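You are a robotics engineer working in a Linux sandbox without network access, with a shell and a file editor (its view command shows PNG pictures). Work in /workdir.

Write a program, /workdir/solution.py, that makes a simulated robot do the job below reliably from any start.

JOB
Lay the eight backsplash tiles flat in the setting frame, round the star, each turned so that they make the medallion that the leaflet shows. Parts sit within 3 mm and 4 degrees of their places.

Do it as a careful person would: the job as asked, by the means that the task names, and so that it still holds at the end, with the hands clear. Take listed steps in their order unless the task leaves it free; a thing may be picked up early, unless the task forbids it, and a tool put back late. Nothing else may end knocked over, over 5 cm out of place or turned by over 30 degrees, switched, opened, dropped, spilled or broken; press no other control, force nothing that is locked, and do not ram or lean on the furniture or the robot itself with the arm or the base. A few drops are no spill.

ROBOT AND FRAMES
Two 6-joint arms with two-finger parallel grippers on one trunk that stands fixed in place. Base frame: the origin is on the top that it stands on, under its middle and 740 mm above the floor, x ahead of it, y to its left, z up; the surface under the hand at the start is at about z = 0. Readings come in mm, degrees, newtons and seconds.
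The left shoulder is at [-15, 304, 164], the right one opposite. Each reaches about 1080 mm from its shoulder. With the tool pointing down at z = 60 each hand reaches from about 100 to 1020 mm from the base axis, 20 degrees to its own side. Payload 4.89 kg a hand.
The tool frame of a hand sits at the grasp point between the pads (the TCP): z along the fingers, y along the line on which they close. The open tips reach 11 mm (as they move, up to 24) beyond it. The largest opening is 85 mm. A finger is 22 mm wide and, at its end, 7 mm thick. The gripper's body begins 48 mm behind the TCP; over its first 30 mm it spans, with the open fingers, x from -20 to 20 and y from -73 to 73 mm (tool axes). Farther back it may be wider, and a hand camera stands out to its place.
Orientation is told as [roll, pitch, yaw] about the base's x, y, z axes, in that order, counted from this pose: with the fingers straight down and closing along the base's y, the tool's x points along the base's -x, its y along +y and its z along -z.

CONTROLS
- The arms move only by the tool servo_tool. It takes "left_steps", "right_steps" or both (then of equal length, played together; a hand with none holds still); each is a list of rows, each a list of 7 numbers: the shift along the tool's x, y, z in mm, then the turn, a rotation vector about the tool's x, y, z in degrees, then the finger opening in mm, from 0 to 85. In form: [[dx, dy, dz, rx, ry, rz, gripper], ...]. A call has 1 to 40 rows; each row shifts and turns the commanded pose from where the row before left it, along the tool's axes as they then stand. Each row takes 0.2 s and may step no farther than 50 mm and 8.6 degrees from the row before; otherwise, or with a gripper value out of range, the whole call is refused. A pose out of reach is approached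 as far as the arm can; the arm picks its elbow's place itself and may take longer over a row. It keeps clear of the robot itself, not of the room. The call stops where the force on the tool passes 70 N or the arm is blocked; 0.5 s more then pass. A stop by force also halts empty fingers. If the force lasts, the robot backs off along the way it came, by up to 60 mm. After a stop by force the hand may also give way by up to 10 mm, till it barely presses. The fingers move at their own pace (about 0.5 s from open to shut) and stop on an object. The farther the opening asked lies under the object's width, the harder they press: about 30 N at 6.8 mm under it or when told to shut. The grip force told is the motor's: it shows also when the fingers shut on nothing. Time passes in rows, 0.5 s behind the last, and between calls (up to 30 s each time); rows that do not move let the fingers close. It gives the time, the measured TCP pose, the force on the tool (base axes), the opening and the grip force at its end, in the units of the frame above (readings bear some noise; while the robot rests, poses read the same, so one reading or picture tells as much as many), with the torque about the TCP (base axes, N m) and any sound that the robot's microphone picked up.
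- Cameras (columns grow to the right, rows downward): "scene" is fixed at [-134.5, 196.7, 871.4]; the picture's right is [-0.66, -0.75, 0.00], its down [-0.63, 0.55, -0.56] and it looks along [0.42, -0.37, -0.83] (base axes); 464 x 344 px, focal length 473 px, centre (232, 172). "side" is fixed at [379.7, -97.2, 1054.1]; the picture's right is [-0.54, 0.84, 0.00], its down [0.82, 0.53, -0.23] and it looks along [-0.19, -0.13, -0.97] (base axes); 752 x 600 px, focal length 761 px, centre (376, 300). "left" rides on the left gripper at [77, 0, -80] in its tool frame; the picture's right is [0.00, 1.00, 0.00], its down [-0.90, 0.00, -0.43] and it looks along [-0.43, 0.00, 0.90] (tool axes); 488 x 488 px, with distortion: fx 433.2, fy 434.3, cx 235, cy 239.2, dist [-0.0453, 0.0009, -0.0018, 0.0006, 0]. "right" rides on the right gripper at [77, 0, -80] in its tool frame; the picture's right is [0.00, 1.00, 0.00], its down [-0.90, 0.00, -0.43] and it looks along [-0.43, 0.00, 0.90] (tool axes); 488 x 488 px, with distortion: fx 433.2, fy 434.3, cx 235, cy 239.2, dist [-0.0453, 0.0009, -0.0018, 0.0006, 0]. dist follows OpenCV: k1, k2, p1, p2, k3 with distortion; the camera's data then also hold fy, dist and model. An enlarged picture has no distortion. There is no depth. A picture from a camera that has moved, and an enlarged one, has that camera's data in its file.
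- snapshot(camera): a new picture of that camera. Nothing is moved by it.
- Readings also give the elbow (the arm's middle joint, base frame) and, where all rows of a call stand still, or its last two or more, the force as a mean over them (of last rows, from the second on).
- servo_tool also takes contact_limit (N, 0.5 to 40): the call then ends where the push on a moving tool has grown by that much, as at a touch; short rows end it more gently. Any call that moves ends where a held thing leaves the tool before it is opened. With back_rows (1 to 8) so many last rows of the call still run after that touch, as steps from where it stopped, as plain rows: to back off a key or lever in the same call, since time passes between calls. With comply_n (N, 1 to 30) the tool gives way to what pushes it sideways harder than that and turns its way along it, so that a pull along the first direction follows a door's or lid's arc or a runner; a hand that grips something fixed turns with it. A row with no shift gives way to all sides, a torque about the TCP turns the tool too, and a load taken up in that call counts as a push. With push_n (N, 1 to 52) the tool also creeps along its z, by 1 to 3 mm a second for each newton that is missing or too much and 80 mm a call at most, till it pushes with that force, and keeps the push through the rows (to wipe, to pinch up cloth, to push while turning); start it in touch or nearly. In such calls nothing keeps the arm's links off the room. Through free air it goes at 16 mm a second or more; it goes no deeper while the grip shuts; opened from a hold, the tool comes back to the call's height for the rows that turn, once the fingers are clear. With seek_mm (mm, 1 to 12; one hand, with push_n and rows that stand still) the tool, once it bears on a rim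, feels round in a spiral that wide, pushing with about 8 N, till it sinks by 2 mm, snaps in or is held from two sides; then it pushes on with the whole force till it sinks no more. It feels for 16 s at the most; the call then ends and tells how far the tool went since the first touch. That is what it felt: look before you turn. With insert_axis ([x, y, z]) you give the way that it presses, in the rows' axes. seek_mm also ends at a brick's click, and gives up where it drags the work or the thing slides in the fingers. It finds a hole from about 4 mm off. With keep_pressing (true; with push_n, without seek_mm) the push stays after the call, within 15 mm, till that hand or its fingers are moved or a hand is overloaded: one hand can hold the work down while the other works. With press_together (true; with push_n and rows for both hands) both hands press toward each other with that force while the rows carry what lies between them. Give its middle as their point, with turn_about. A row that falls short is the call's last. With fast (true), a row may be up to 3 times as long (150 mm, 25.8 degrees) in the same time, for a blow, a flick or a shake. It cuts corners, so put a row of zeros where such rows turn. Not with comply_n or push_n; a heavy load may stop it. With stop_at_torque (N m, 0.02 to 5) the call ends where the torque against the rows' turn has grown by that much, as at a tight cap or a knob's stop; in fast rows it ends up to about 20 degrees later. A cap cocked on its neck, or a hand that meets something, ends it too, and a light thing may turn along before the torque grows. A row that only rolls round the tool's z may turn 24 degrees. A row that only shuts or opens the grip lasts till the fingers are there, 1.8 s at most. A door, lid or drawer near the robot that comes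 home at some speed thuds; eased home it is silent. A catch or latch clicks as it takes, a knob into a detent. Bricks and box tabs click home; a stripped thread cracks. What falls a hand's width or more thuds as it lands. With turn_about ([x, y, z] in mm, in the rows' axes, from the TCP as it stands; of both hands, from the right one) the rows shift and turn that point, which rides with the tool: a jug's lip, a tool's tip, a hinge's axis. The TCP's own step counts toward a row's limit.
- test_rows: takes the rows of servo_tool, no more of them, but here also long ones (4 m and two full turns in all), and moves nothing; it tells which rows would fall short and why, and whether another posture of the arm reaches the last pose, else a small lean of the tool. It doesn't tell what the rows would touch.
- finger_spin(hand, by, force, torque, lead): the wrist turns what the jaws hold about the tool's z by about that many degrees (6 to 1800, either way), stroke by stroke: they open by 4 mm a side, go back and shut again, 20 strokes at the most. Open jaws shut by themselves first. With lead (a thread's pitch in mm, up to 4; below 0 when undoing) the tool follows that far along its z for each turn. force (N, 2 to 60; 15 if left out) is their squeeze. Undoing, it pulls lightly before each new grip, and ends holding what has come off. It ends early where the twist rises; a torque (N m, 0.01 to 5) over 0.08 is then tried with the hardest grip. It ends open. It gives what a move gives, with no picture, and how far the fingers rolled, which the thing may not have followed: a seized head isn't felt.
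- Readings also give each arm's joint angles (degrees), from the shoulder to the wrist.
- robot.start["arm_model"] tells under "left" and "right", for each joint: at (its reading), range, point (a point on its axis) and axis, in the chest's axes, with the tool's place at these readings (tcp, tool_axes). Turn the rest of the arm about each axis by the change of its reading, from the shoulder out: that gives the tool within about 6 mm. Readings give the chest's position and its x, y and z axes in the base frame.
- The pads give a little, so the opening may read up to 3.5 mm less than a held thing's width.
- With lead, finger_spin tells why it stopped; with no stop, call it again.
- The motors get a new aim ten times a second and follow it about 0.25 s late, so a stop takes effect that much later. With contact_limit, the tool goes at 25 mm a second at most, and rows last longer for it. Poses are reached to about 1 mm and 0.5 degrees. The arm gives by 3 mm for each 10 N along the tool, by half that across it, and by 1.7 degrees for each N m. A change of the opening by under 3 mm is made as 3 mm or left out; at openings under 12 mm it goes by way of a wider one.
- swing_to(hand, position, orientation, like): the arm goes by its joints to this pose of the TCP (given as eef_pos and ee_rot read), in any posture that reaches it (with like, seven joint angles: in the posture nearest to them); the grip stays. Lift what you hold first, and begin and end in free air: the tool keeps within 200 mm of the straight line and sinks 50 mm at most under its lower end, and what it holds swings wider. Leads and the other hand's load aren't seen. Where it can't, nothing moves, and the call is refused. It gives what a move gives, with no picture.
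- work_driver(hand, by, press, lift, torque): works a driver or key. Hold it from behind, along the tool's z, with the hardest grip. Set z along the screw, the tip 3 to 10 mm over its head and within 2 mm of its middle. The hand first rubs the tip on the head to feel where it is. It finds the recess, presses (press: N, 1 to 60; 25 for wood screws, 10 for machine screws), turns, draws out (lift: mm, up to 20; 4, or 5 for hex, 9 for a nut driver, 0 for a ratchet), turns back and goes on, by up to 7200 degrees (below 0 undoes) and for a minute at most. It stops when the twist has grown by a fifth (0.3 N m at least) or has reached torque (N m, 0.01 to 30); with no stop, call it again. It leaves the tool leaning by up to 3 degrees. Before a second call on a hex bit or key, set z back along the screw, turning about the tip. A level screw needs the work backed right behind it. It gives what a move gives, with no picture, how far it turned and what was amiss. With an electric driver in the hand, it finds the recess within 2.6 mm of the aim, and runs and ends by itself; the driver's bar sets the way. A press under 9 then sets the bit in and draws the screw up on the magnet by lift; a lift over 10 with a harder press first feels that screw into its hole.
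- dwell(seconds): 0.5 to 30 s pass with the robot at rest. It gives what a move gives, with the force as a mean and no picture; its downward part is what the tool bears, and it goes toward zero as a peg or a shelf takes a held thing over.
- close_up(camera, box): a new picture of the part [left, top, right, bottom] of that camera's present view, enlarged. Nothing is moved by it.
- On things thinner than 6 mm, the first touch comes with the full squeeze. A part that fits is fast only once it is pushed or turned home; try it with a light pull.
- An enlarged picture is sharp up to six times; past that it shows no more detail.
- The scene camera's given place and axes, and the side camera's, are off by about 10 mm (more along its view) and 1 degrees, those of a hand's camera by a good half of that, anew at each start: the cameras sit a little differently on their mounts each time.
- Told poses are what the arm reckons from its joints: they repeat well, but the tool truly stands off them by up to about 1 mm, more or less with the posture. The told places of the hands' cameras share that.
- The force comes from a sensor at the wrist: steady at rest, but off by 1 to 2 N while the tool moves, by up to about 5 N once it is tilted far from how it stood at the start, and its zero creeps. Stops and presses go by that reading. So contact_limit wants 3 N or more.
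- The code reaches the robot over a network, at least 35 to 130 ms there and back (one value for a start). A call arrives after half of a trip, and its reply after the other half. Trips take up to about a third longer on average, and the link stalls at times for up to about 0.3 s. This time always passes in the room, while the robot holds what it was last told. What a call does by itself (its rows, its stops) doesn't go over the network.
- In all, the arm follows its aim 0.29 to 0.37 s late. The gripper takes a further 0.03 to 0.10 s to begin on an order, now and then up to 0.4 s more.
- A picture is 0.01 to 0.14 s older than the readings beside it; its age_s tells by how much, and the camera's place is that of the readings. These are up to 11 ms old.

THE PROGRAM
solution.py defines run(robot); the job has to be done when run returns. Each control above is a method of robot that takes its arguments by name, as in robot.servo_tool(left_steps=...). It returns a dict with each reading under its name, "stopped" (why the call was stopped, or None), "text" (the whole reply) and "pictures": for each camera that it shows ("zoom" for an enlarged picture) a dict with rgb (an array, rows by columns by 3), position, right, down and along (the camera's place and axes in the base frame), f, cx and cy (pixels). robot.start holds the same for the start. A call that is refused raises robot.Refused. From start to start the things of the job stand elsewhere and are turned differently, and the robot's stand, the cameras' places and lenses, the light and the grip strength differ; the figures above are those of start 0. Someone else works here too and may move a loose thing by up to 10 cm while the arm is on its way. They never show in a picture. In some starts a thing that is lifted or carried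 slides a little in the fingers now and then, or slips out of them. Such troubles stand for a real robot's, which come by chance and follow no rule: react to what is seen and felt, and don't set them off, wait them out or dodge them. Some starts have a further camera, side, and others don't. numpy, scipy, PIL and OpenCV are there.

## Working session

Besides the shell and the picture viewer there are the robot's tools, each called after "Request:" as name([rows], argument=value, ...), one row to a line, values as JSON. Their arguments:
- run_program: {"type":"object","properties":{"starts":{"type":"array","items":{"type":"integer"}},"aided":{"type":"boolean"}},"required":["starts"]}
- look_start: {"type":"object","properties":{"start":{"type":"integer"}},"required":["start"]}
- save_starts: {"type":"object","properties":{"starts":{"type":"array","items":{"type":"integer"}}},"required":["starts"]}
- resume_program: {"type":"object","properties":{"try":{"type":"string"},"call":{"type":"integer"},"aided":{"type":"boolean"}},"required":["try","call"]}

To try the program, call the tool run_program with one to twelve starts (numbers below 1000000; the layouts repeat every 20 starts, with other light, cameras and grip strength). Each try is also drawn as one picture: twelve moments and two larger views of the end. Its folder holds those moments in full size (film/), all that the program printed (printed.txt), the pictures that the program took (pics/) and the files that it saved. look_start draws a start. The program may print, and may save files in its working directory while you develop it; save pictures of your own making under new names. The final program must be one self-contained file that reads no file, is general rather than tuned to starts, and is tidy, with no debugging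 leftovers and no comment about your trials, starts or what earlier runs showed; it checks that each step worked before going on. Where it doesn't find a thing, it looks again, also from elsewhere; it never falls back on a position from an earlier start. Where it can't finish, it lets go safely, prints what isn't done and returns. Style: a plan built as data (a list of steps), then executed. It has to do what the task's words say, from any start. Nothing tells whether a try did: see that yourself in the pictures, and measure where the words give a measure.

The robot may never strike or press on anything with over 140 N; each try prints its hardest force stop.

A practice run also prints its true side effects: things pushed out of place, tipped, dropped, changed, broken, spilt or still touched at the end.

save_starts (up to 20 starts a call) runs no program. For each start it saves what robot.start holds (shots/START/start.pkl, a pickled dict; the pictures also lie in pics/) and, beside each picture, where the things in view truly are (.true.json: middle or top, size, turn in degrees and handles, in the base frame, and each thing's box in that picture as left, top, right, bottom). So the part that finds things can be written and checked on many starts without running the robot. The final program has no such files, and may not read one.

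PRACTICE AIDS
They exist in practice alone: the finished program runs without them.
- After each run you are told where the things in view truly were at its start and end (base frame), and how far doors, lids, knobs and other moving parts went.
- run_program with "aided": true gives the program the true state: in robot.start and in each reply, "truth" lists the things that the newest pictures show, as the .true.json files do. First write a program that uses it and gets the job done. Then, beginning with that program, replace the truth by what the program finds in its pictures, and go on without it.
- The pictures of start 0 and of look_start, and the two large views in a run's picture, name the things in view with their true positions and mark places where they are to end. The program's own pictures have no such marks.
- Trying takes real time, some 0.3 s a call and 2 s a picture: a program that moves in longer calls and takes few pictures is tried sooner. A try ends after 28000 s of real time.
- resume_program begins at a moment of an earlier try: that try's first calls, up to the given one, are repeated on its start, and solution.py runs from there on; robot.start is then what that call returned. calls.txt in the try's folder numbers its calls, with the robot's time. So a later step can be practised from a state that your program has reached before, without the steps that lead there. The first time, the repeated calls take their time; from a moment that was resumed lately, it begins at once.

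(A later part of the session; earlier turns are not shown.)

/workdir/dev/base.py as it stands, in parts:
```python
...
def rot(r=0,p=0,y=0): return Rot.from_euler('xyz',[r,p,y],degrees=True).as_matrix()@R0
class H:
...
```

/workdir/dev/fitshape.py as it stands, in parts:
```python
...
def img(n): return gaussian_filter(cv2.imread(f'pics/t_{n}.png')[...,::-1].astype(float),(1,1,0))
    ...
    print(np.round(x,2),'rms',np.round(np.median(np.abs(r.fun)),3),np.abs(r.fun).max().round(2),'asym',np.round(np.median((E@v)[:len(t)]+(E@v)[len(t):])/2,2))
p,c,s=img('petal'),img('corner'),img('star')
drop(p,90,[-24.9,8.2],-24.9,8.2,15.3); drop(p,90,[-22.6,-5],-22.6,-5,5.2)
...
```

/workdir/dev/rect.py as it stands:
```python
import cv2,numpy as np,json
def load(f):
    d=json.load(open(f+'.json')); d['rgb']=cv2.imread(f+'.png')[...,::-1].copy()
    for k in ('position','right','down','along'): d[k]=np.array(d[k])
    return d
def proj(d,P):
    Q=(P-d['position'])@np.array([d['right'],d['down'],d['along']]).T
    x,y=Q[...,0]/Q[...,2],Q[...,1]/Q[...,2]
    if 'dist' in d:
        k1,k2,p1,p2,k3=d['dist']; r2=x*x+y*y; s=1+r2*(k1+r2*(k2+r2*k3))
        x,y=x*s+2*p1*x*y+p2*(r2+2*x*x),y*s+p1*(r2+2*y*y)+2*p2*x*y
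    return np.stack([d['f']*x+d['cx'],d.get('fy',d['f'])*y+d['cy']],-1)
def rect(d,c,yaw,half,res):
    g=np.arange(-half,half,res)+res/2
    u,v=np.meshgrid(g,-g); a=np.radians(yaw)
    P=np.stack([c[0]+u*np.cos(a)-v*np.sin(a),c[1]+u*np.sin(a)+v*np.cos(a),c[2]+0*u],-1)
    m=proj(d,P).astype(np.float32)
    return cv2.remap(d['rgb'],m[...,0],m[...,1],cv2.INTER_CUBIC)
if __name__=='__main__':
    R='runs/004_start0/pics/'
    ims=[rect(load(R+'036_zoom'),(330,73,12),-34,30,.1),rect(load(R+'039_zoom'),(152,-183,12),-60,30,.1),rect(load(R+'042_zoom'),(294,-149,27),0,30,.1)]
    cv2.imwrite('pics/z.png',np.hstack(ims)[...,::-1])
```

```bash
cd /workdir; cat > dev/p0_head.py <<'EOF'
"""Lays the eight backsplash tiles round the star, as the leaflet shows: petals first, then corners.

Lengths are in mm and angles in degrees, in the base frame. A pose is a 4 x 4 matrix.
"""
import itertools
from dataclasses import dataclass

import cv2
import numpy as np
from scipy.optimize import least_squares
from scipy.spatial.transform import Rotation

TILE, THICK = 52.0, 12.0                 # a tile's side and thickness
PITCH, FRAME_HALF = 58.0, 104.0          # from pocket to pocket; from the star to the frame's edge
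FLOOR_Z, RIB_Z, FACE_Z = 15.0, 19.6, 27.0  # a pocket's floor, the ribs' tops, a laid tile's face
SHEET_WIDTH, SHEET_HEIGHT, SHEET_SLOPE = 420.0, 297.0, 63.0  # the leaflet on its stand


# ---------------------------------------------------------------- poses

def pose(position=(0, 0, 0), rotation=np.eye(3)):
    T = np.eye(4)
    T[:3, :3], T[:3, 3] = rotation, position
    return T


def turn(axes, angles):
    return Rotation.from_euler(axes, angles, degrees=True).as_matrix()


def flat_pose(x, y, z, yaw):
    return pose((x, y, z), turn("z", yaw))


def small_pose(v):
    """The pose of a shift v[:3] and a rotation vector v[3:]."""
    return pose(v[:3], Rotation.from_rotvec(v[3:], degrees=True).as_matrix())


def shifted(T, shift):
    return pose(T[:3, 3] + shift, T[:3, :3])


def apply(T, points):
    return points @ T[:3, :3].T + T[:3, 3]


def inv(T):
    return pose(-T[:3, :3].T @ T[:3, 3], T[:3, :3].T)


def wrap(angle):
    return (angle + 180.0) % 360.0 - 180.0


def yaw_of(T):
    return np.degrees(np.arctan2(T[1, 0] - T[0, 1], T[0, 0] + T[1, 1]))


def tilt_of(T):
    return np.degrees(np.arccos(min(1.0, abs(T[2, 2]))))


def apart(A, B):
    """The level distance between two poses."""
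    return float(np.linalg.norm(A[:2, 3] - B[:2, 3]))


def angle_between(A, B):
    return np.degrees(Rotation.from_matrix(A[:3, :3].T @ B[:3, :3]).magnitude())

EOF
cat > dev/p1_vision.py <<'EOF'

# ---------------------------------------------------------------- the tiles' designs

CREAM, BLUE, RED = (212, 208, 190), (40, 66, 120), (178, 72, 42)
GREEN, YELLOW, WOOD = (56, 104, 62), (210, 174, 50), (135, 95, 58)


def disc(x, y, radius):
    a = np.linspace(0, 2 * np.pi, 360, endpoint=False)
    return np.column_stack([x + radius * np.cos(a), y + radius * np.sin(a)])


def teardrop(direction, base, tip, half_width):
    t = np.linspace(0, 1, 60)
    along, across = base + (tip - base) * t, half_width * np.sin(np.pi * t ** 0.75)
    outline = np.column_stack([np.r_[along, along[::-1]], np.r_[across, -across[::-1]]])
    return outline @ turn("z", direction)[:2, :2].T


def ring(x, y, ground):
    return [(disc(x, y, 68.7), GREEN), (disc(x, y, 62.45), YELLOW), (disc(x, y, 60.65), ground)]


class Design:
    """A tile's face: its picture, and points on its colour edges with their normals and contrasts."""
    HALF, SCALE = 44, 8

    def __init__(self, ground, shapes, symmetry=360):
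        self.symmetry = symmetry
        size = 2 * self.HALF * self.SCALE
        face = np.full((size, size, 3), ground, np.uint8)
        for outline, colour in shapes:
            cv2.fillPoly(face, [np.round(self.pixels(outline) * 16).astype(np.int32)], colour, shift=4)
        axis = np.abs((np.arange(size) + 0.5) / self.SCALE - self.HALF)
        face[np.maximum(axis[None], axis[:, None]) > TILE / 2] = WOOD
        self.picture = face.astype(np.float32)
        points, normals = np.concatenate([self.along(outline) for outline, _ in shapes], axis=1)
        contrast = self.colour(points + 0.5 * normals) - self.colour(points - 0.5 * normals)
        keep = (np.abs(points).max(1) < TILE / 2 - 1.5) & contrast.any(1)
        self.points, self.normals = (np.column_stack([v[keep], np.zeros(keep.sum())]) for v in (points, normals))
        self.contrast = contrast[keep] / np.linalg.norm(contrast[keep], axis=1, keepdims=True)

    def pixels(self, points):
        return (points + self.HALF) * self.SCALE - 0.5

    def colour(self, points):
        column, row = np.clip(np.round(self.pixels(points)).astype(int), 0, len(self.picture) - 1).T
        return self.picture[row, column]

    @staticmethod
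    def along(outline, spacing=1.2):
        closed = np.vstack([outline, outline[:1]])
        length = np.r_[0, np.cumsum(np.linalg.norm(np.diff(closed, axis=0), axis=1))]
        s = np.linspace(0, length[-1], int(length[-1] / spacing), endpoint=False)
        before, here, after = (np.column_stack([np.interp(s + d, length, c, period=length[-1]) for c in closed.T])
                               for d in (-0.7, 0, 0.7))
        tangent = after - before
        chord = np.linalg.norm(tangent, axis=1, keepdims=True)
        smooth = chord[:, 0] > 1.36
        return np.array([here[smooth], (tangent[:, ::-1] * [1, -1] / np.maximum(chord, 1e-6))[smooth]])


# Unturned, a petal tile belongs at the star's +y side and a corner tile at its (-x, +y) corner.
DESIGNS = {
    "petal": Design(CREAM, ring(0, -TILE, CREAM) + [(teardrop(90, -24.9, 8.2, 11.8), RED),
                                                    (teardrop(90, -22.6, -5.1, 4.0), CREAM)]),
    "corner": Design(BLUE, ring(TILE, -TILE, BLUE) + [(teardrop(135, -35.3, -14.1, 4.75), CREAM),
                                                      (disc(-12.15, 12.15, 7.15), CREAM)]),
    "star": Design(YELLOW, [(teardrop(a, 5.0, 31.4, 4.7), BLUE) for a in range(45, 360, 90)]
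                   + [(teardrop(a, 4.0, 24.4, 5.1), RED) for a in range(0, 360, 90)]
                   + [(disc(0, 0, 5.7), CREAM)], symmetry=90),
}
POCKET_OF = {"petal": (0, PITCH, 0), "corner": (-PITCH, PITCH, 0)}


# ---------------------------------------------------------------- seeing

class View:
    """A picture and its camera; mount corrects the told place of that camera."""

    def __init__(self, picture, mount=np.eye(4)):
        self.rgb = cv2.GaussianBlur(np.asarray(picture["rgb"], np.float32), (0, 0), 0.6)
        axes = np.column_stack([picture["right"], picture["down"], picture["along"]])
        self.told = pose(picture["position"], Rotation.from_matrix(axes).as_matrix())
        self.camera = self.told @ mount
        self.focal = np.array([picture["f"], picture.get("fy", picture["f"])])
        self.centre = np.array([picture["cx"], picture["cy"]])
        self.dist = picture.get("dist", np.zeros(5))

    def project(self, points, camera=None):
        local = apply(inv(self.camera if camera is None else camera), points)
        x, y = np.moveaxis(np.clip(local[..., :2] / np.maximum(local[..., 2:], 1.0), -1.5, 1.5), -1, 0)
        k1, k2, p1, p2, k3 = self.dist
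        r2 = x * x + y * y
        radial = 1 + r2 * (k1 + r2 * (k2 + r2 * k3))
        bent = [x * radial + 2 * p1 * x * y + p2 * (r2 + 2 * x * x), y * radial + p1 * (r2 + 2 * y * y) + 2 * p2 * x * y]
        return np.stack(bent, -1) * self.focal + self.centre

    def inside(self, pixels):
        return ((pixels > 1) & (pixels < np.array(self.rgb.shape[1::-1]) - 2)).all(-1)

    def sample(self, points, blur=0.0):
        """The colours at a grid of points, and which of them lie in the picture."""
        pixels = self.project(points).astype(np.float32)
        rgb = cv2.GaussianBlur(self.rgb, (0, 0), blur) if blur > 0.3 else self.rgb
        return cv2.remap(rgb, pixels, None, cv2.INTER_CUBIC, borderMode=cv2.BORDER_REPLICATE), self.inside(pixels)

    def pixel_size(self, point):
        return np.linalg.norm(point - self.camera[:3, 3]) / self.focal[0]


@dataclass(eq=False)
class Tile:
    kind: str
    pose: np.ndarray        # of the middle of its face
    support: float = 0.0    # the share of its design's edges that the picture bears out
    edges: tuple = None


def find_edges(view, design, T, reach):
    """Where the design's edges show, up to reach beside where pose T puts them."""
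    steps = np.linspace(-reach, reach, 25)
    points, normals = apply(T, design.points), design.normals @ T[:3, :3].T
    colours, seen = view.sample(points[:, None] + steps[:, None] * normals[:, None])
    change = np.gradient(colours, axis=1)
    slope = np.einsum("nsc,nc->ns", change, design.contrast)
    rows, best = np.arange(len(slope)), slope[:, 1:-1].argmax(1) + 1
    a, b, c = (slope[rows, best + d] for d in (-1, 0, 1))
    step = steps[1] - steps[0]
    offset = steps[best] + step * 0.5 * (a - c) / np.minimum(a - 2 * b + c, -1e-6)
    good = (seen.all(1) & (b >= a) & (b >= c) & (b * view.pixel_size(T[:3, 3]) / step > 4.0)
            & (b > 0.75 * np.linalg.norm(change[rows, best], axis=1)))
    found = points + offset[:, None] * normals
    pixels = view.project(found)
    tangent = view.project(found + 0.5 * np.cross(normals, T[:3, 2])) - pixels
    across = tangent[:, ::-1] * [1, -1] / np.maximum(np.linalg.norm(tangent, axis=1, keepdims=True), 1e-9)
    return design.points[good], pixels[good], across[good]


def edge_errors(view, edges, T, camera=None):
    points, pixels, across = edges
    return ((view.project(apply(T, points), camera) - pixels) * across).sum(1)


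def fit_tile(view, kind, T, level=True, reach=4.0):
    """Fits a tile's pose to the picture: level at the height of T, or else freely."""
    design, size = DESIGNS[kind], view.pixel_size(T[:3, 3])
    free = [0, 1, 5] if level else list(range(6))

    def moved(x):
        v = np.zeros(6)
        v[free] = x
        return T @ small_pose(v)

    for span in (reach, reach / 2, reach / 4, 0, 0):
        edges = find_edges(view, design, T, max(span, 2.5 * size))
        if len(edges[0]) < 25:
            return Tile(kind, T)
        T = moved(least_squares(lambda x: np.r_[edge_errors(view, edges, moved(x)), 0.02 * x], np.zeros(len(free)),
                                loss="cauchy", f_scale=max(0.4, 0.25 * span / size), max_nfev=15).x)
    support = (np.abs(edge_errors(view, edges, T)) < max(0.7, 0.3 / size)).sum() / len(design.points)
    return Tile(kind, T, support, edges)


def detail(picture):
    return picture - cv2.GaussianBlur(picture, (0, 0), 2.5)


def make_stencils(design, cell=2.0, half=14):
    """The design at every ten degrees, in cells."""
    blurred = cv2.GaussianBlur(design.picture, (0, 0), 0.55 * cell * design.SCALE)
    axis = np.arange(-half - 7, half + 8) * cell
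    grid = np.stack(np.meshgrid(axis, axis), -1)
    stencils = []
    for yaw in range(0, design.symmetry, 10):
        local = grid @ turn("z", yaw)[:2, :2]
        cells = cv2.remap(blurred, design.pixels(local).astype(np.float32), None, cv2.INTER_LINEAR,
                          borderMode=cv2.BORDER_REPLICATE)
        stencils.append((yaw, np.ascontiguousarray(detail(cells)[7:-7, 7:-7])))
    return stencils


STENCILS = {kind: make_stencils(design) for kind, design in DESIGNS.items()}


def match_tiles(view, kinds, z, box, least=0.42, cell=2.0):
    """Rough poses of what resembles such tiles at height z in the box (x0, y0, x1, y1), the best first."""
    xs, ys = np.arange(box[0] - 28, box[2] + 29, cell), np.arange(box[1] - 28, box[3] + 29, cell)
    grid = np.stack([*np.meshgrid(xs, ys), np.full((len(ys), len(xs)), z)], -1)
    seen = view.inside(view.project(grid))
    if seen.any(0).sum() < 30 or seen.any(1).sum() < 30:
        return []
    grid = grid[seen.any(1).argmax():len(ys) - seen.any(1)[::-1].argmax(),
                seen.any(0).argmax():len(xs) - seen.any(0)[::-1].argmax()]
    colours, seen = view.sample(grid, blur=0.45 * cell / view.pixel_size(grid.mean((0, 1))))
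    picture = detail(colours) * seen[..., None]
    options = [(kind, yaw, stencil) for kind in kinds for yaw, stencil in STENCILS[kind]]
    scores = np.array([cv2.matchTemplate(picture, stencil, cv2.TM_CCORR_NORMED) for _, _, stencil in options])
    best = scores.max(0) * seen[14:-14, 14:-14]
    matches = []
    while best.max() > least and len(matches) < 16:
        row, column = np.unravel_index(best.argmax(), best.shape)
        kind, yaw, _ = options[scores[:, row, column].argmax()]
        matches.append(Tile(kind, flat_pose(*grid[row + 14, column + 14], yaw), best[row, column]))
        cv2.circle(best, (int(column), int(row)), 12, 0, -1)
    return matches


def fit_mount(views, stars):
    """The hand camera's mount and the star's pose that agree best with several views, and the misfit in pixels."""
    def unpack(x):
        return small_pose(x[:6]), flat_pose(x[6], x[7], FACE_Z, x[8])

    def errors(x):
        mount, star = unpack(x)
        return np.concatenate([edge_errors(v, s.edges, star, v.told @ mount) for v, s in zip(views, stars)])

    first = np.r_[np.zeros(6), stars[0].pose[:2, 3], yaw_of(stars[0].pose)]
    x = least_squares(lambda x: np.r_[errors(x), x[:6] * [.3, .3, .3, 3, 3, 3]], first, loss="soft_l1").x
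    return *unpack(x), float(np.median(np.abs(errors(x))))

EOF
cat > dev/t1.py <<'EOF'
import sys,glob,time; sys.path.insert(0,'dev')
exec(open('dev/p0_head.py').read()+open('dev/p1_vision.py').read())
from rect import load
print({k:len(d.points) for k,d in DESIGNS.items()})
ims=[]
for k,d in DESIGNS.items():
    im=cv2.imread(f'pics/t_{k}.png')
    for p in d.points: cv2.circle(im,(int((299.5+p[0]*10)*16),int((299.5-p[1]*10)*16)),24,(255,0,255),-1,cv2.LINE_AA,4)
    ims.append(im)
cv2.imwrite('pics/z.png',np.hstack(ims))
R='runs/004_start0/pics/'
v=View(load(R+'004_right')); t=time.time()
M=match_tiles(v,list(DESIGNS),12,(-20,-700,650,500),least=0.25); print(time.time()-t)
for m in M:
    t=time.time(); f=fit_tile(v,m.kind,m.pose,level=False); print(m.kind,m.pose[:3,3],round(yaw_of(m.pose)),round(m.support,2),'|',f.pose[:3,3].round(1),round(yaw_of(f.pose),1),round(tilt_of(f.pose),1),round(f.support,2),round(time.time()-t,2))
views=[View(load(R+f'{i:03d}_right')) for i in (6,9,13,17,20,24,28,31,41)]
stars=[]
for v in views:
    m=match_tiles(v,['star'],27,(274,-169,314,-129))[0]
    T=m.pose.copy(); T=flat_pose(*T[:3,3],(yaw_of(T)+45)%90-45)
    f=fit_tile(v,'star',T,level=False); stars.append(f); print(round(m.support,2),f.pose[:3,3].round(2),round(yaw_of(f.pose),2),round(tilt_of(f.pose),1),round(f.support,2),np.median(np.abs(edge_errors(v,f.edges,f.pose))).round(2))
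mount,star,e=fit_mount(views,stars); print(mount[:3,3],Rotation.from_matrix(mount[:3,:3]).as_rotvec(degrees=True),star[:3,3],yaw_of(star),e)
for v in views:
    v.camera=v.told@mount
    f=fit_tile(v,'star',star,level=False);g=fit_tile(v,'star',star); print((f.pose[:3,3]-star[:3,3]).round(2),round(yaw_of(f.pose),2),round(tilt_of(f.pose),1),round(f.support,2),'|',(g.pose[:3,3]-star[:3,3]).round(2),round(yaw_of(g.pose),2),round(g.support,2))
for i in (4,35,38,45,48):
  v=View(load(R+f'{i:03d}_right'),mount)
  for m in match_tiles(v,['petal','corner'],12,(-20,-700,650,500)):
    f=fit_tile(v,m.kind,m.pose,level=False);g=fit_tile(v,m.kind,m.pose); print(i,m.kind,round(m.support,2),f.pose[:3,3].round(1),round(yaw_of(f.pose),1),round(tilt_of(f.pose),1),round(f.support,2),'|',g.pose[:3,3].round(1),round(yaw_of(g.pose),1),round(g.support,2))
import pickle; pickle.dump((mount,star),open('dev/cal0.pkl','wb'))
EOF
python3 dev/t1.py
```

```text
{'petal': 222, 'corner': 171, 'star': 341}
1.086575984954834
petal [ 362. -314.   12.] -80 0.91 | [ 362.2 -313.4   14.1] -76.4 2.0 0.9 0.03
star [ 290. -154.   12.] 0 0.88 | [ 288.6 -153.    29.3] -0.4 3.8 0.9 0.03
petal [326.  72.  12.] -40 0.88 | [326.3  74.7   7.4] -34.9 0.8 0.82 0.02
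corner [408. -18.  12.] 180 0.85 | [407.4 -20.2  16.9] 179.7 2.7 0.94 0.02
corner [ 262. -360.   12.] -70 0.78 | [ 261.7 -353.8   28. ] -73.1 3.1 0.97 0.03
petal [126. -70.  12.] -70 0.77 | [126.7 -70.1  12.7] -65.5 1.7 0.91 0.02
corner [ 168. -284.   12.] -140 0.69 | [ 170.4 -281.1   23.1] -142.6 5.9 0.98 0.03
corner [ 186. -304.   12.] -40 0.57 | [ 188.9 -299.6   14.7] -32.7 32.3 0.29 0.05
corner [ 258. -334.   12.] 180 0.56 | [ 258.7 -320.4   40.7] 173.7 7.2 0.29 0.05
corner [436. -24.  12.] 70 0.56 | [430.2 -30.1  27.8] 66.3 11.1 0.32 0.04
corner [ 286. -350.   12.] 30 0.55 | [ 285.5 -351.    10.5] 27.3 37.8 0.27 0.04
corner [426. -48.  12.] -30 0.54 | [419.4 -50.3  26.4] -37.7 14.9 0.3 0.04
petal [ 404. -306.   12.] 100 0.51 | [ 343.7 -230.1  209.2] 48.8 55.8 0.16 0.05
petal [190.  48.  12.] -90 0.5 | [232.4 -73.9 302.2] -96.9 52.0 0.14 0.05
petal [ 410. -172.   12.] 90 0.49 | [ 318.  -183.6  320.3] 146.5 54.6 0.0 0.03
petal [264. -10.  12.] -90 0.49 | [276.2 -19.8  74.2] -65.3 85.6 0.0 0.02
0.91 [ 287.21 -151.67   28.67] -0.49 0.8 0.9 0.24
0.92 [ 287.96 -150.93   30.39] -0.41 0.2 0.88 0.2
0.85 [ 295.1  -158.14   30.66] -0.39 0.0 0.89 0.23
0.87 [ 301.55 -152.01   30.79] -0.41 0.2 0.87 0.23
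0.65 [ 301.64 -151.81   30.39] -0.49 0.5 0.89 0.22
0.89 [ 295.03 -157.78   29.05] -0.43 0.3 0.9 0.21
0.94 [ 294.12 -144.4    29.05] -0.38 0.4 0.9 0.24
0.82 [ 294.93 -143.82   30.6 ] -0.52 0.5 0.88 0.21
0.89 [ 289.67 -151.28   32.91] -0.29 1.4 0.88 0.24
[-0.4618911   4.22335785  6.23247639] [-0.2268327   0.24190673 -0.01018296] [ 294.69808322 -150.94142891   27.        ] -0.3059375368073492 0.44170058016385416
[ 0.19 -0.08 -2.55] -0.49 1.0 0.89 | [-0.54 -0.1   0.  ] -0.28 0.89
[ 0.19  0.1  -0.15] -0.32 0.1 0.87 | [0.08 0.1  0.  ] -0.32 0.87
[ 0.32 -0.24  0.09] -0.3 0.2 0.89 | [ 0.32 -0.19  0.  ] -0.35 0.89
[0.05 0.07 0.37] -0.29 0.2 0.88 | [-0.19  0.11  0.  ] -0.31 0.89
[-0.38 -0.08 -0.24] -0.38 0.3 0.9 | [-0.29 -0.1   0.  ] -0.36 0.9
[-0.09  0.44 -1.3 ] -0.3 0.3 0.89 | [-0.1  -0.01  0.  ] -0.32 0.89
[-0.13 -0.81 -1.51] -0.24 0.6 0.9 | [-0.13 -0.3   0.  ] -0.31 0.9
[0.31 0.24 0.11] -0.4 0.4 0.88 | [0.31 0.15 0.  ] -0.31 0.86
[-0.15 -0.05 -0.36] -0.3 0.9 0.89 | [-0.14 -0.05  0.  ] -0.27 0.88
4 petal 0.9 [332.5  76.4   2. ] -34.8 1.3 0.79 | [331.1  71.6  12. ] -34.6 0.82
4 corner 0.9 [413.9 -18.3  10.4] 179.6 4.0 0.94 | [413.5 -18.7  12. ] 179.3 0.98
4 petal 0.87 [ 368.4 -311.9    7.4] -76.4 2.6 0.9 | [ 367.3 -310.3   12. ] -76.8 0.9
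4 corner 0.81 [ 267.8 -353.3   18.8] -73.1 2.9 0.98 | [ 267.9 -356.2   12. ] -73.5 0.97
4 petal 0.77 [133.2 -68.8   7.6] -65.4 1.4 0.89 | [134.4 -69.7  12. ] -65.8 0.9
4 corner 0.68 [ 176.5 -279.7   15.7] -142.7 5.4 0.97 | [ 175.8 -280.7   12. ] -143.3 0.97
4 corner 0.59 [ 195.7 -295.8    5. ] -24.5 38.7 0.42 | [ 193.3 -300.4   12. ] -43.0 0.26
4 corner 0.55 [ 291.8 -349.1    4.6] 27.0 35.4 0.28 | [ 292.3 -346.2   12. ] 27.6 0.27
4 corner 0.55 [ 263.7 -313.7   47.4] 176.8 13.1 0.3 | [ 265.1 -327.8   12. ] 174.2 0.3
4 corner 0.54 [439.3 -24.   12.4] 71.3 15.3 0.31 | [440.7 -23.5  12. ] 70.8 0.32
4 corner 0.53 [427.7 -47.5  15. ] -36.8 14.3 0.3 | [428.7 -47.7  12. ] -33.9 0.27
4 petal 0.52 [ 385.2 -246.3   75.2] 15.3 49.6 0.13 | [ 406.1 -304.3   12. ] 98.7 0.19
4 petal 0.5 [ 330.8 -188.3  330.4] -95.5 54.6 0.26 | [ 463.8 -255.    12. ] -88.2 0.16
4 petal 0.5 [238.6 -77.4 303.6] -91.6 51.9 0.14 | [195.  48.  12.] -87.1 0.14
4 petal 0.5 [278.  -19.2 102.2] -83.3 74.5 0.0 | [270.   -7.4  12. ] -88.7 0.11
4 petal 0.49 [ 351.3 -216.7  204.8] 114.9 57.8 0.0 | [ 412.  -218.2   12. ] 88.4 0.15
35 petal 0.9 [330.6  72.2  11.9] -34.5 1.1 1.0 | [330.6  72.2  12. ] -34.5 0.99
35 petal 0.48 [290.8  22.6  63.4] -101.5 32.5 0.0 | [272.   10.7  12. ] -88.1 0.05
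35 petal 0.45 [332.4  89.2  95.1] 112.1 89.9 0.0 | [348.6 107.8  12. ] 144.1 0.07
38 corner 0.57 [ 151.5 -183.9   12.4] -60.7 2.2 0.96 | [ 151.5 -183.9   12. ] -60.7 0.96
38 petal 0.46 [ 139.6 -198.3   91.8] -68.3 57.1 0.0 | [ 116.1 -206.5   12. ] -69.7 0.08
45 petal 0.65 [134.6 -70.3  12.1] -65.4 0.7 0.98 | [134.6 -70.3  12. ] -65.4 0.97
45 corner 0.54 [ 139.8 -167.5   19.6] -126.7 2.5 0.23 | [ 138.9 -171.4   12. ] -126.1 0.24
45 petal 0.49 [ 82.4 -20.8 146.2] -160.1 66.7 0.21 | [ -7.6 -21.4  12. ] -170.0 0.19
45 petal 0.47 [213.2 -21.2 235.2] -170.4 68.7 0.0 | [251.4 -32.5  12. ] 178.3 0.13
45 petal 0.47 [139.6 -32.5 125.1] -175.9 65.0 0.15 | [ 96.8 -40.7  12. ] -178.7 0.11
45 petal 0.46 [  81.7 -103.   108.2] 93.5 30.0 0.0 | [  27.9 -120.6   12. ] 92.0 0.09
45 corner 0.46 [ 173.3 -167.4   13.9] 45.4 1.3 0.23 | [ 173. -168.   12.] 47.4 0.23
45 petal 0.45 [192.2  18.  148.5] -80.6 50.3 0.0 | [193.4  50.5  12. ] -87.3 0.09
45 petal 0.45 [180.8 -30.7 172.6] 111.5 62.0 0.18 | [171.1 -53.5  12. ] 115.0 0.13
45 corner 0.45 [209.9 -96.1  88.8] 16.6 35.2 0.16 | [ 214.5 -125.1   12. ] 29.9 0.12
45 petal 0.45 [173.9  12.   83.9] 81.8 64.0 0.0 | [176.6  13.   12. ] 97.9 0.08
45 petal 0.44 [208.1 -24.9 178.3] -176.9 60.3 0.21 | [221.6 -32.4  12. ] 180.0 0.13
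45 petal 0.43 [116.4 -53.6 166.3] 101.6 34.7 0.0 | [ 28.6 -82.2  12. ] 81.3 0.12
45 corner 0.43 [ 155.9 -149.6   18.1] 137.2 9.1 0.23 | [ 155.9 -151.6   12. ] 134.7 0.27
48 petal 0.85 [134.3 -69.5  10.9] -65.4 1.1 1.0 | [134.7 -69.9  12. ] -65.3 1.0
48 corner 0.58 [ 151.6 -184.6   12.8] -60.9 1.1 0.99 | [ 151.4 -184.8   12. ] -60.6 0.99
48 corner 0.52 [ 142.4 -158.6    8.9] -170.3 10.8 0.21 | [ 142.1 -158.3   12. ] -170.5 0.27
48 petal 0.5 [-40.   42.8 -15.6] -100.4 5.7 0.25 | [-10.2  21.8  12. ] -101.0 0.22
48 petal 0.47 [192.2 -89.4 103.9] 87.7 60.9 0.11 | [173.5 -57.5  12. ] 117.9 0.1
48 petal 0.46 [  9.6 -49.2   8.8] 161.8 18.7 0.11 | [ 34.1 -29.7  12. ] -135.4 0.2
48 petal 0.46 [234.1 -63.1  65.8] 152.4 35.8 0.0 | [243.8 -32.9  12. ] 177.7 0.11
48 petal 0.44 [ 94.3 -46.9  70.3] -142.5 40.4 0.2 | [43.5 -2.2 12. ] -83.3 0.19
48 petal 0.43 [ 9.1 28.4 32.8] -62.9 7.8 0.14 | [-13.7  45.4  12. ] -64.1 0.19
48 petal 0.43 [171.6 -12.8  22.1] 57.3 58.6 0.0 | [178.3   3.3  12. ] 90.5 0.09
48 petal 0.43 [128.3 117.9  52.1] 128.1 68.3 0.0 | [106.5 184.2  12. ] 99.3 0.0
48 petal 0.43 [129.7 111.5  43.4] 118.4 67.9 0.0 | [115.3 162.7  12. ] 99.9 0.09
48 petal 0.42 [220.7 -94.5 138.8] 151.7 36.6 0.13 | [221.5 -30.8  12. ] -174.8 0.12
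48 petal 0.42 [159.5  58.6  11.9] 149.7 44.1 0.17 | [145.7  85.7  12. ] 111.2 0.14
```

View /workdir/pics/z.png

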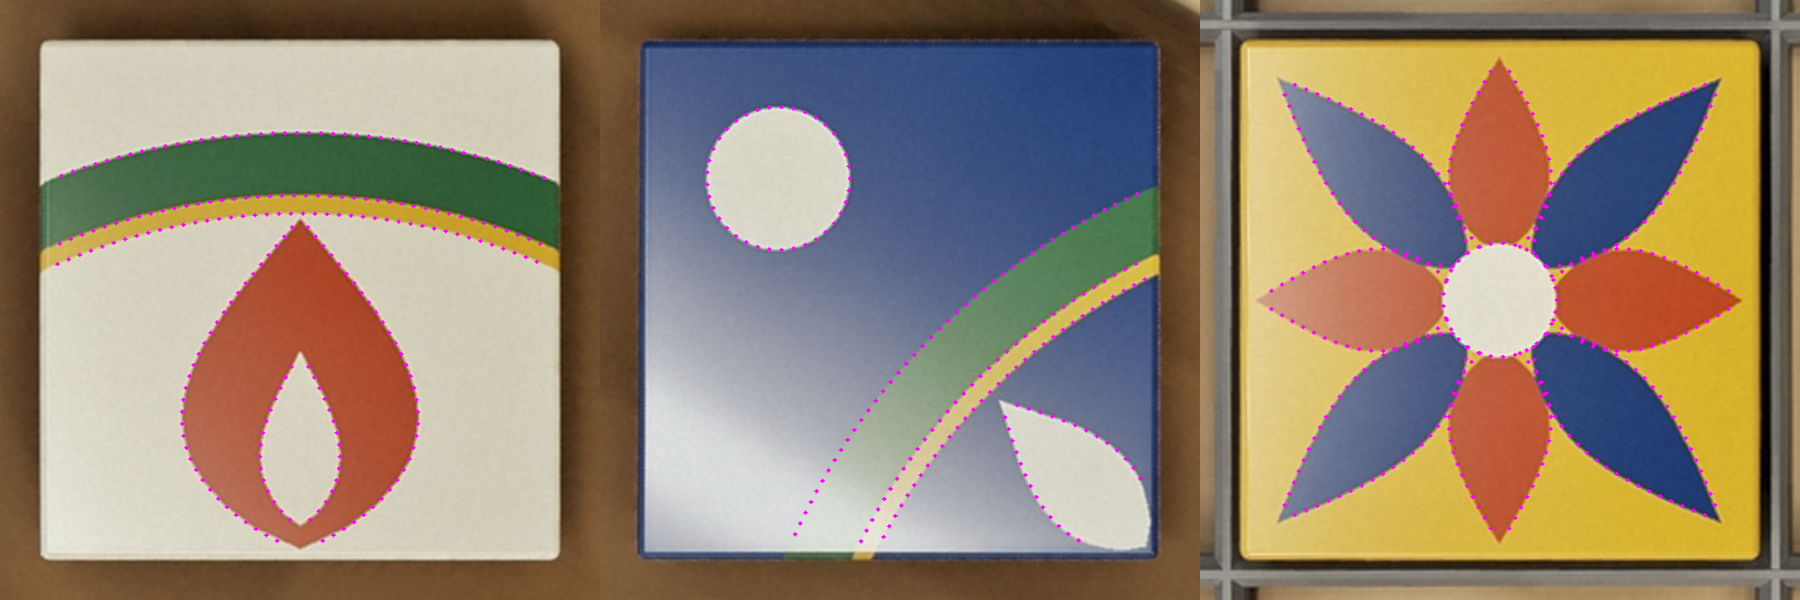

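```bash
cd /workdir; python3 - <<'EOF'
s=open('dev/fitshape.py').read().split("p,c,s=img")[0]
exec(s)
p,c,s=img('petal'),img('corner'),img('star')
def drop2(im,ang,a,b,w,t):
    u=np.array([np.cos(np.radians(ang)),np.sin(np.radians(ang))]); v=np.array([-u[1],u[0]])
    hw=lambda t,w: w*np.sin(np.pi*t**.75)
    x=np.array([a,b,w])
    for it in range(4):
        a,b,w=x; T=np.r_[t,t]; sg=np.r_[np.ones(len(t)),-np.ones(len(t))]
        P=(a+(b-a)*T)[:,None]*u+(sg*hw(T,w))[:,None]*v
        E=edges(im,P,sg[:,None]*v,.6); U,V=E@u,E@v*sg
        r=least_squares(lambda x:V-hw(np.clip((U-x[0])/(x[1]-x[0]),0,1),x[2]),x,loss='cauchy',f_scale=0.08); x=r.x
    print(np.round(x,2),'rms',np.round(np.median(np.abs(r.fun)),3),np.abs(r.fun).max().round(2))
for a in (0,90,180,270): drop2(s,a,4.5,24.4,5,np.r_[.09,.11,.13,.15,np.linspace(.35,.94,20)])
for a in (45,135,225,315): drop2(s,a,5,31.4,4.6,np.r_[.04,.06,.08,np.linspace(.25,.94,20)])
drop2(c,135,-35.3,-14.1,4.75,np.linspace(.15,.94,30))
cv2.imwrite('pics/z.png',cv2.resize(cv2.imread('pics/t_star.png')[150:450,150:450],None,fx=2,fy=2))
EOF
cat > dev/t2.py <<'EOF'
import sys,pickle; sys.path.insert(0,'dev')
exec(open('dev/p0_head.py').read()+open('dev/p1_vision.py').read())
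from rect import load
mount,star=pickle.load(open('dev/cal0.pkl','rb'))
import scipy.signal as sg
for i in (41,4,6,24):
    v=View(load(f'runs/004_start0/pics/{i:03d}_right'),mount); st=fit_tile(v,'star',star,level=i!=41).pose; st=flat_pose(*st[:2,3],27,yaw_of(st))
    for z,rng in ((19.6,(-100,100)),(15,(-115,115))):
      for ax in (0,1):
        s=np.arange(*rng,.05); o=np.r_[-75:-40:1.]
        G=np.zeros((len(o),len(s),3)); G[...,ax]=s[None]; G[...,1-ax]=o[:,None]; G[...,2]=z-27
        c,seen=v.sample(apply(st,G)); c=c.mean(0)
        if z>16:
            sig=c[:,2]/c[:,0]; out=[]
            for k in (-87,-29,29,87):
                m=(np.abs(s-k)<4); w=np.clip(sig[m]-0.5*(sig[m].max()+np.median(sig)),0,None); out.append(((w>0)@s[m]/(w>0).sum(),(w>0).sum()*.05))
            print(i,ax,'ribs',np.round(out,2).tolist())
        else:
            d=np.abs(np.gradient(c[:,1])); print(i,ax,'edge',[s[m][d[m].argmax()].round(1) for m in (s<-95,s>95)])
EOF
python3 dev/t2.py
```

```text
[ 3.25 24.34  5.2 ] rms 0.079 0.58
[ 2.82 24.46  5.21] rms 0.091 0.55
[ 3.43 24.48  5.24] rms 0.057 0.59
[ 2.95 24.58  5.19] rms 0.096 0.57
[ 4.67 31.33  4.67] rms 0.037 0.08
[ 4.74 31.53  4.69] rms 0.07 0.16
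[ 4.84 31.58  4.68] rms 0.02 0.08
[ 4.72 31.2   4.63] rms 0.089 0.25
[-34.68 -14.26   4.79] rms 0.059 0.14
41 0 ribs [[-85.08, 3.1], [-28.35, 2.65], [28.37, 2.6], [84.95, 3.55]]
41 1 ribs [[-84.78, 3.6], [-28.18, 2.5], [28.42, 2.4], [85.25, 3.15]]
41 0 edge [np.float64(-95.0), np.float64(104.1)]
41 1 edge [np.float64(-95.0), np.float64(104.0)]
4 0 ribs [[-86.03, 2.9], [-28.93, 2.7], [28.37, 2.4], [85.1, 3.25]]
4 1 ribs [[-85.9, 1.95], [-28.53, 2.8], [28.6, 2.75], [85.35, 2.35]]
4 0 edge [np.float64(-104.3), np.float64(103.6)]
4 1 edge [np.float64(-104.1), np.float64(103.7)]
6 0 ribs [[-87.55, 6.85], [-29.0, 2.75], [27.82, 2.9], [84.42, 2.8]]
6 1 ribs [[-84.83, 2.8], [-28.15, 2.25], [28.55, 2.15], [85.25, 2.65]]
6 0 edge [np.float64(-114.7), np.float64(103.8)]
6 1 edge [np.float64(-103.5), np.float64(103.6)]
24 0 ribs [[-85.28, 3.2], [-28.48, 2.6], [28.05, 2.65], [84.6, 3.15]]
24 1 ribs [[nan, 0.0], [-28.63, 2.2], [28.17, 3.0], [85.17, 3.3]]
24 0 edge [np.float64(-103.8), np.float64(103.5)]
24 1 edge [np.float64(-114.8), np.float64(104.2)]/workdir/dev/t2.py:16: RuntimeWarning: invalid value encountered in scalar divide
  m=(np.abs(s-k)<4); w=np.clip(sig[m]-0.5*(sig[m].max()+np.median(sig)),0,None); out.append(((w>0)@s[m]/(w>0).sum(),(w>0).sum()*.05))
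```

```bash
cd /workdir; python3 - <<'EOF'
import re
s=open('dev/p0_head.py').read().replace("PITCH, FRAME_HALF = 58.0","PITCH, FRAME_HALF = 56.6"); open('dev/p0_head.py','w').write(s)
s=open('dev/p1_vision.py').read()
s=s.replace("teardrop(a, 5.0, 31.4, 4.7)","teardrop(a, 4.75, 31.4, 4.67)").replace("teardrop(a, 4.0, 24.4, 5.1)","teardrop(a, 3.1, 24.45, 5.2)").replace("teardrop(135, -35.3, -14.1, 4.75)","teardrop(135, -34.7, -14.25, 4.8)")
s=s.replace("""        axis = np.abs((np.arange(size) + 0.5) / self.SCALE - self.HALF)
        face[np.maximum(axis[None], axis[:, None]) > TILE / 2] = WOOD
""","").replace("GREEN, YELLOW, WOOD = (56, 104, 62), (210, 174, 50), (135, 95, 58)","GREEN, YELLOW = (56, 104, 62), (210, 174, 50)")
s=s.replace("    return design.points[good], pixels[good], across[good]","    return design.points[good], pixels[good], across[good], design.contrast[good].mean(1)")
s=s.replace('''def edge_errors(view, edges, T, camera=None):
    points, pixels, across = edges
    return ((view.project(apply(T, points), camera) - pixels) * across).sum(1)
''','''def edge_errors(view, edges, T, camera=None):
    """In pixels, less the part that comes from light colours spreading over dark ones."""
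    points, pixels, across, lighter = edges
    errors = ((view.project(apply(T, points), camera) - pixels) * across).sum(1)
    return errors - lighter * (np.clip(errors, -1, 1) @ lighter) / (lighter @ lighter + 1)
''')
a=s.index("def detail("); b=s.index("def fit_mount")
s=s[:a]+'''def detail(picture):
    """A picture's local pattern at an even strength, so that shade and glare count little."""
    pattern = picture - cv2.GaussianBlur(picture, (0, 0), 2.0)
    return pattern / np.sqrt(cv2.GaussianBlur((pattern ** 2).sum(-1), (0, 0), 3.0) + 60)[..., None]


def make_stencils(design):
    """The middle of the design at every ten degrees."""
    blurred = cv2.GaussianBlur(design.picture, (0, 0), 0.55 * CELL * design.SCALE)
    axis = np.arange(-20, 21) * CELL
    grid = np.stack(np.meshgrid(axis, axis), -1)
    rim = slice(20 - SPAN, 21 + SPAN)
    stencils = []
    for yaw in range(0, design.symmetry, 10):
        pixels = design.pixels(grid @ turn("z", yaw)[:2, :2]).astype(np.float32)
        cells = detail(cv2.remap(blurred, pixels, None, cv2.INTER_LINEAR, borderMode=cv2.BORDER_REPLICATE))
        cells = cells[rim, rim] * WINDOW[..., None]
        stencils.append((yaw, cells / np.linalg.norm(cells)))
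    return stencils


CELL, SPAN = 2.0, 12
WINDOW = (np.hypot(*np.mgrid[-SPAN:SPAN + 1, -SPAN:SPAN + 1]) <= SPAN).astype(np.float32)
STENCILS = {kind: make_stencils(design) for kind, design in DESIGNS.items()}


def match_tiles(view, kinds, z, box, least=0.45):
    """Rough poses of what resembles such tiles at height z in the box (x0, y0, x1, y1), the best first."""
    xs, ys = np.arange(box[0] - 30, box[2] + 31, CELL), np.arange(box[1] - 30, box[3] + 31, CELL)
    grid = np.stack([*np.meshgrid(xs, ys), np.full((len(ys), len(xs)), z)], -1)
    rows, columns = np.nonzero(view.inside(view.project(grid)))
    if not len(rows) or min(np.ptp(rows), np.ptp(columns)) <= 2 * SPAN:
        return []
    middle = grid[rows, columns].mean(0)
    grid = grid[rows.min():rows.max() + 1, columns.min():columns.max() + 1]
    colours, seen = view.sample(grid, blur=0.45 * CELL / view.pixel_size(middle))
    picture = detail(colours) * seen[..., None]
    options = [(kind, yaw, stencil) for kind in kinds for yaw, stencil in STENCILS[kind]]
    scores = np.array([cv2.matchTemplate(picture, stencil, cv2.TM_CCORR) for _, _, stencil in options])
    best = scores.max(0) / np.sqrt(cv2.matchTemplate((picture ** 2).sum(-1), WINDOW, cv2.TM_CCORR) + 10)
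    matches = []
    while best.max() > least and len(matches) < 20:
        row, column = np.unravel_index(best.argmax(), best.shape)
        kind, yaw, _ = options[scores[:, row, column].argmax()]
        matches.append(Tile(kind, flat_pose(*grid[row + SPAN, column + SPAN], yaw), best[row, column]))
        cv2.circle(best, (int(column), int(row)), 8, 0, -1)
    return matches


'''+s[b:]
open('dev/p1_vision.py','w').write(s)
t=open('dev/t1.py').read().replace("f=fit_tile(v,m.kind,m.pose,level=False);g=fit_tile(v,m.kind,m.pose); print(","f=fit_tile(v,m.kind,m.pose,level=False);g=fit_tile(v,m.kind,m.pose)\n    if m.support>.55 or g.support>.4: print(").replace("for m in M:","for m in M[:0]:")
open('dev/t1.py','w').write(t)
EOF
python3 dev/t1.py
```

```text
{'petal': 222, 'corner': 173, 'star': 325}
0.8758270740509033
0.92 [ 286.46 -151.67   31.5 ] -0.36 0.6 0.88 0.22
0.95 [ 287.39 -150.91   31.32] -0.45 0.3 0.85 0.26
0.88 [ 295.09 -158.37   31.07] -0.48 0.2 0.84 0.23
0.88 [ 301.85 -152.06   31.29] -0.47 0.2 0.85 0.25
0.74 [ 301.72 -151.82   30.61] -0.48 0.4 0.84 0.22
0.9 [ 295.03 -158.43   31.08] -0.47 0.4 0.85 0.22
0.96 [ 294.12 -143.72   31.04] -0.43 0.5 0.86 0.23
0.85 [ 294.93 -143.57   30.97] -0.41 0.4 0.84 0.23
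0.93 [ 289.68 -151.26   33.78] -0.28 0.4 0.83 0.22
[-0.60034283  4.35007719  6.55606455] [-0.18541627  0.2898361  -0.09677607] [ 294.70270653 -150.9390621    27.        ] -0.22209245121763146 0.4498244135554438
[-0.68 -0.08  0.52] -0.11 0.9 0.89 | [-0.53 -0.07  0.  ] -0.26 0.88
[-0.06  0.1   0.23] -0.22 0.2 0.84 | [0.09 0.11 0.  ] -0.24 0.84
[ 0.32 -0.39  0.34] -0.27 0.0 0.84 | [ 0.32 -0.17  0.  ] -0.29 0.84
[0.13 0.07 0.48] -0.28 0.3 0.85 | [-0.16  0.1   0.  ] -0.24 0.84
[-0.33 -0.1   0.01] -0.23 0.4 0.85 | [-0.31 -0.09  0.  ] -0.25 0.85
[-0.08 -0.02  0.11] -0.25 0.4 0.85 | [-0.08  0.01  0.  ] -0.22 0.86
[-0.14 -0.38 -0.21] -0.21 0.3 0.86 | [-0.15 -0.31  0.  ] -0.18 0.84
[0.29 0.26 0.14] -0.23 0.3 0.84 | [0.3  0.18 0.  ] -0.17 0.84
[-0.13 -0.04  0.26] -0.18 0.2 0.84 | [-0.14 -0.05  0.  ] -0.15 0.84
4 petal 0.9 [331.4  74.8   5.9] -34.7 1.0 0.82 | [330.6  71.8  12. ] -34.7 0.82
4 petal 0.87 [ 367.8 -310.7    9.3] -76.3 2.4 0.91 | [ 367.2 -309.8   12. ] -76.8 0.9
4 corner 0.85 [414.  -17.3   8.5] 179.6 4.1 0.99 | [412.9 -18.3  12. ] 179.4 0.99
4 petal 0.83 [132.8 -68.8   7.4] -65.4 1.4 0.92 | [134.1 -69.6  12. ] -65.5 0.89
4 corner 0.81 [ 268.  -362.7   -3.9] -74.6 5.7 0.99 | [ 268.  -355.8   12. ] -73.6 0.98
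4 corner 0.75 [ 175.1 -281.6    8.4] -144.1 4.9 0.99 | [ 175.8 -280.5   12. ] -143.3 0.99
4 petal 0.58 [320.3  63.4  -5.8] 142.7 11.6 0.42 | [320.6  55.8  12. ] 144.3 0.27
4 corner 0.52 [ 148.7 -184.7    3.9] -59.4 8.4 0.88 | [ 150.7 -184.1   12. ] -60.2 0.87
35 petal 0.89 [330.5  72.2  12. ] -34.3 1.3 1.0 | [330.6  72.2  12. ] -34.5 1.0
38 corner 0.81 [ 151.5 -183.9   12.2] -60.6 1.3 0.95 | [ 151.5 -183.9   12. ] -60.6 0.95
45 petal 0.7 [134.4 -70.3  11. ] -65.4 0.6 0.97 | [134.6 -70.1  12. ] -65.2 0.98
48 petal 0.86 [134.3 -69.6  11. ] -65.3 1.0 1.0 | [134.7 -70.   12. ] -65.3 1.0
48 corner 0.78 [ 151.4 -184.7   11.8] -60.6 0.6 0.99 | [ 151.5 -184.7   12. ] -60.6 0.99
```

```bash
cd /workdir; python3 - <<'EOF'
import pickle,numpy as np,json
for s in range(20):
    d=pickle.load(open(f'shots/{s}/start.pkl','rb'))
    o=[]
    for h in ('left','right'):
        P=np.array(d['arm_model'][h]['point']); t=np.array(d['arm_model'][h]['tcp'])
        o.append([*P[0,:2],*np.linalg.norm(np.diff(P,axis=0),axis=1)[[0,2,3,4,5]].round(),np.linalg.norm(t-P[6]).round()])
    if s<3 or o!=last: print(s,np.array(o).tolist())
    last=o
EOF
cat dev/base.py > solution.py; cat >> solution.py <<'EOF'
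class C(H):
    def __init__(s,r):
        H.__init__(s,r); s.cmd={k:H.pose(s,k) for k in ('left','right')}
    def pose(s,h): return s.cmd[h]
    def go(s,h,pts,g=None,step=45,**kw):
        L=H.go(s,h,pts,g,step,quiet=True,**kw)
        s.cmd[h]=(np.array(pts[-1][0],float),rot(*pts[-1][1])) if not L['stopped'] else H.pose(s,h)
        print(h,pts[-1],'err',(np.array(L[h+'_eef_pos'])-pts[-1][0]).round(1),(np.array(L[h+'_ee_rot'])-pts[-1][1]).round(1),'F',L[h+'_wrist_force'],'w',L[h+'_gripper_width'],L[h+'_gripper_force'],L['time_s'],L['stopped'])
        return L
def run(robot):
    h=C(robot); R='right'
    p,_=h.pose('left')
    h.go('left',[((p[0],p[1],380),(0,0,0)),((400,450,380),(0,0,0))])
    h.go(R,[((400,-500,380),(0,0,0)),((300,-150,380),(0,0,0)),((300,-150,100),(0,0,0))])
    c=np.array([300,-150,100]); E=(0,0,0)
    for d in [(40,0,0),(-40,0,0),(0,40,0),(0,-40,0),(0,0,40),(0,0,-30)]:
        h.go(R,[(c+d,E),(c,E)]); h.go(R,[(c,E)])
    for d in [(.5,0,0),(1,0,0),(1,.5,0),(1,1,0),(0,0,0),(0,0,-1),(0,0,-2)]:
        h.go(R,[(c+d,E)])
    # petal at (330.6,72.2,-34.5): grip across its tangential axis
    w=-34.5+90
    h.go(R,[((330.6,72.2,100),(0,0,w)),((330.6,72.2,70),(0,0,w))],g=68); robot.snapshot(camera=R)
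    h.go(R,[((330.6,72.2,28.5),(0,0,w))],step=10,contact_limit=6); robot.snapshot(camera=R)
    h.go(R,[((330.6,72.2,28.5),(0,0,w))],g=44); robot.snapshot(camera=R)
    h.go(R,[((330.6,72.2,63),(0,0,w))],step=15); robot.snapshot(camera=R)
    h.go(R,[((294.5,-94.3,63),(0,0,89.8))],step=25); robot.snapshot(camera=R)
    h.go(R,[((294.5,-94.3,40),(0,0,89.8))],step=3,contact_limit=4); robot.snapshot(camera=R)
    p,_=h.pose(R); h.go(R,[(p,(0,0,89.8))],g=62); robot.snapshot(camera=R)
    h.go(R,[((294.5,-94.3,90),(0,0,89.8))]); robot.snapshot(camera=R)
    # corner at (151.5,-184,-60.6) -> (-x,+y) pocket
    w=-60.6+90
    h.go(R,[((151.5,-184.2,90),(0,0,w))],g=68)
    h.go(R,[((151.5,-184.2,28.5),(0,0,w))],step=10,contact_limit=6)
    h.go(R,[((151.5,-184.2,28.5),(0,0,w))],g=44)
    h.go(R,[((151.5,-184.2,63),(0,0,w))],step=15)
    h.go(R,[((238.2,-94.1,63),(0,0,89.8))],step=25); robot.snapshot(camera=R)
    h.go(R,[((238.2,-94.1,40),(0,0,89.8))],step=3,contact_limit=4); robot.snapshot(camera=R)
    p,_=h.pose(R); h.go(R,[(p,(0,0,89.8))],g=62); robot.snapshot(camera=R)
    h.go(R,[((238.2,-94.1,90),(0,0,89.8))]); robot.snapshot(camera=R)
EOF
```

```text
0 [[60.0, 420.0, 138.0, 445.0, 392.0, 127.0, 141.0, 142.0], [60.0, -420.0, 138.0, 445.0, 392.0, 127.0, 141.0, 142.0]]
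1 [[60.0, 420.0, 138.0, 445.0, 392.0, 127.0, 141.0, 142.0], [60.0, -420.0, 138.0, 445.0, 392.0, 127.0, 141.0, 142.0]]
2 [[60.0, 420.0, 138.0, 445.0, 392.0, 127.0, 142.0, 142.0], [60.0, -420.0, 138.0, 445.0, 392.0, 127.0, 141.0, 142.0]]
3 [[60.0, 420.0, 138.0, 445.0, 392.0, 127.0, 141.0, 142.0], [60.0, -420.0, 138.0, 445.0, 392.0, 127.0, 141.0, 142.0]]
7 [[60.0, 420.0, 138.0, 445.0, 392.0, 127.0, 142.0, 142.0], [60.0, -420.0, 138.0, 445.0, 392.0, 127.0, 141.0, 142.0]]
8 [[60.0, 420.0, 138.0, 445.0, 392.0, 127.0, 141.0, 142.0], [60.0, -420.0, 138.0, 445.0, 392.0, 127.0, 141.0, 142.0]]
```

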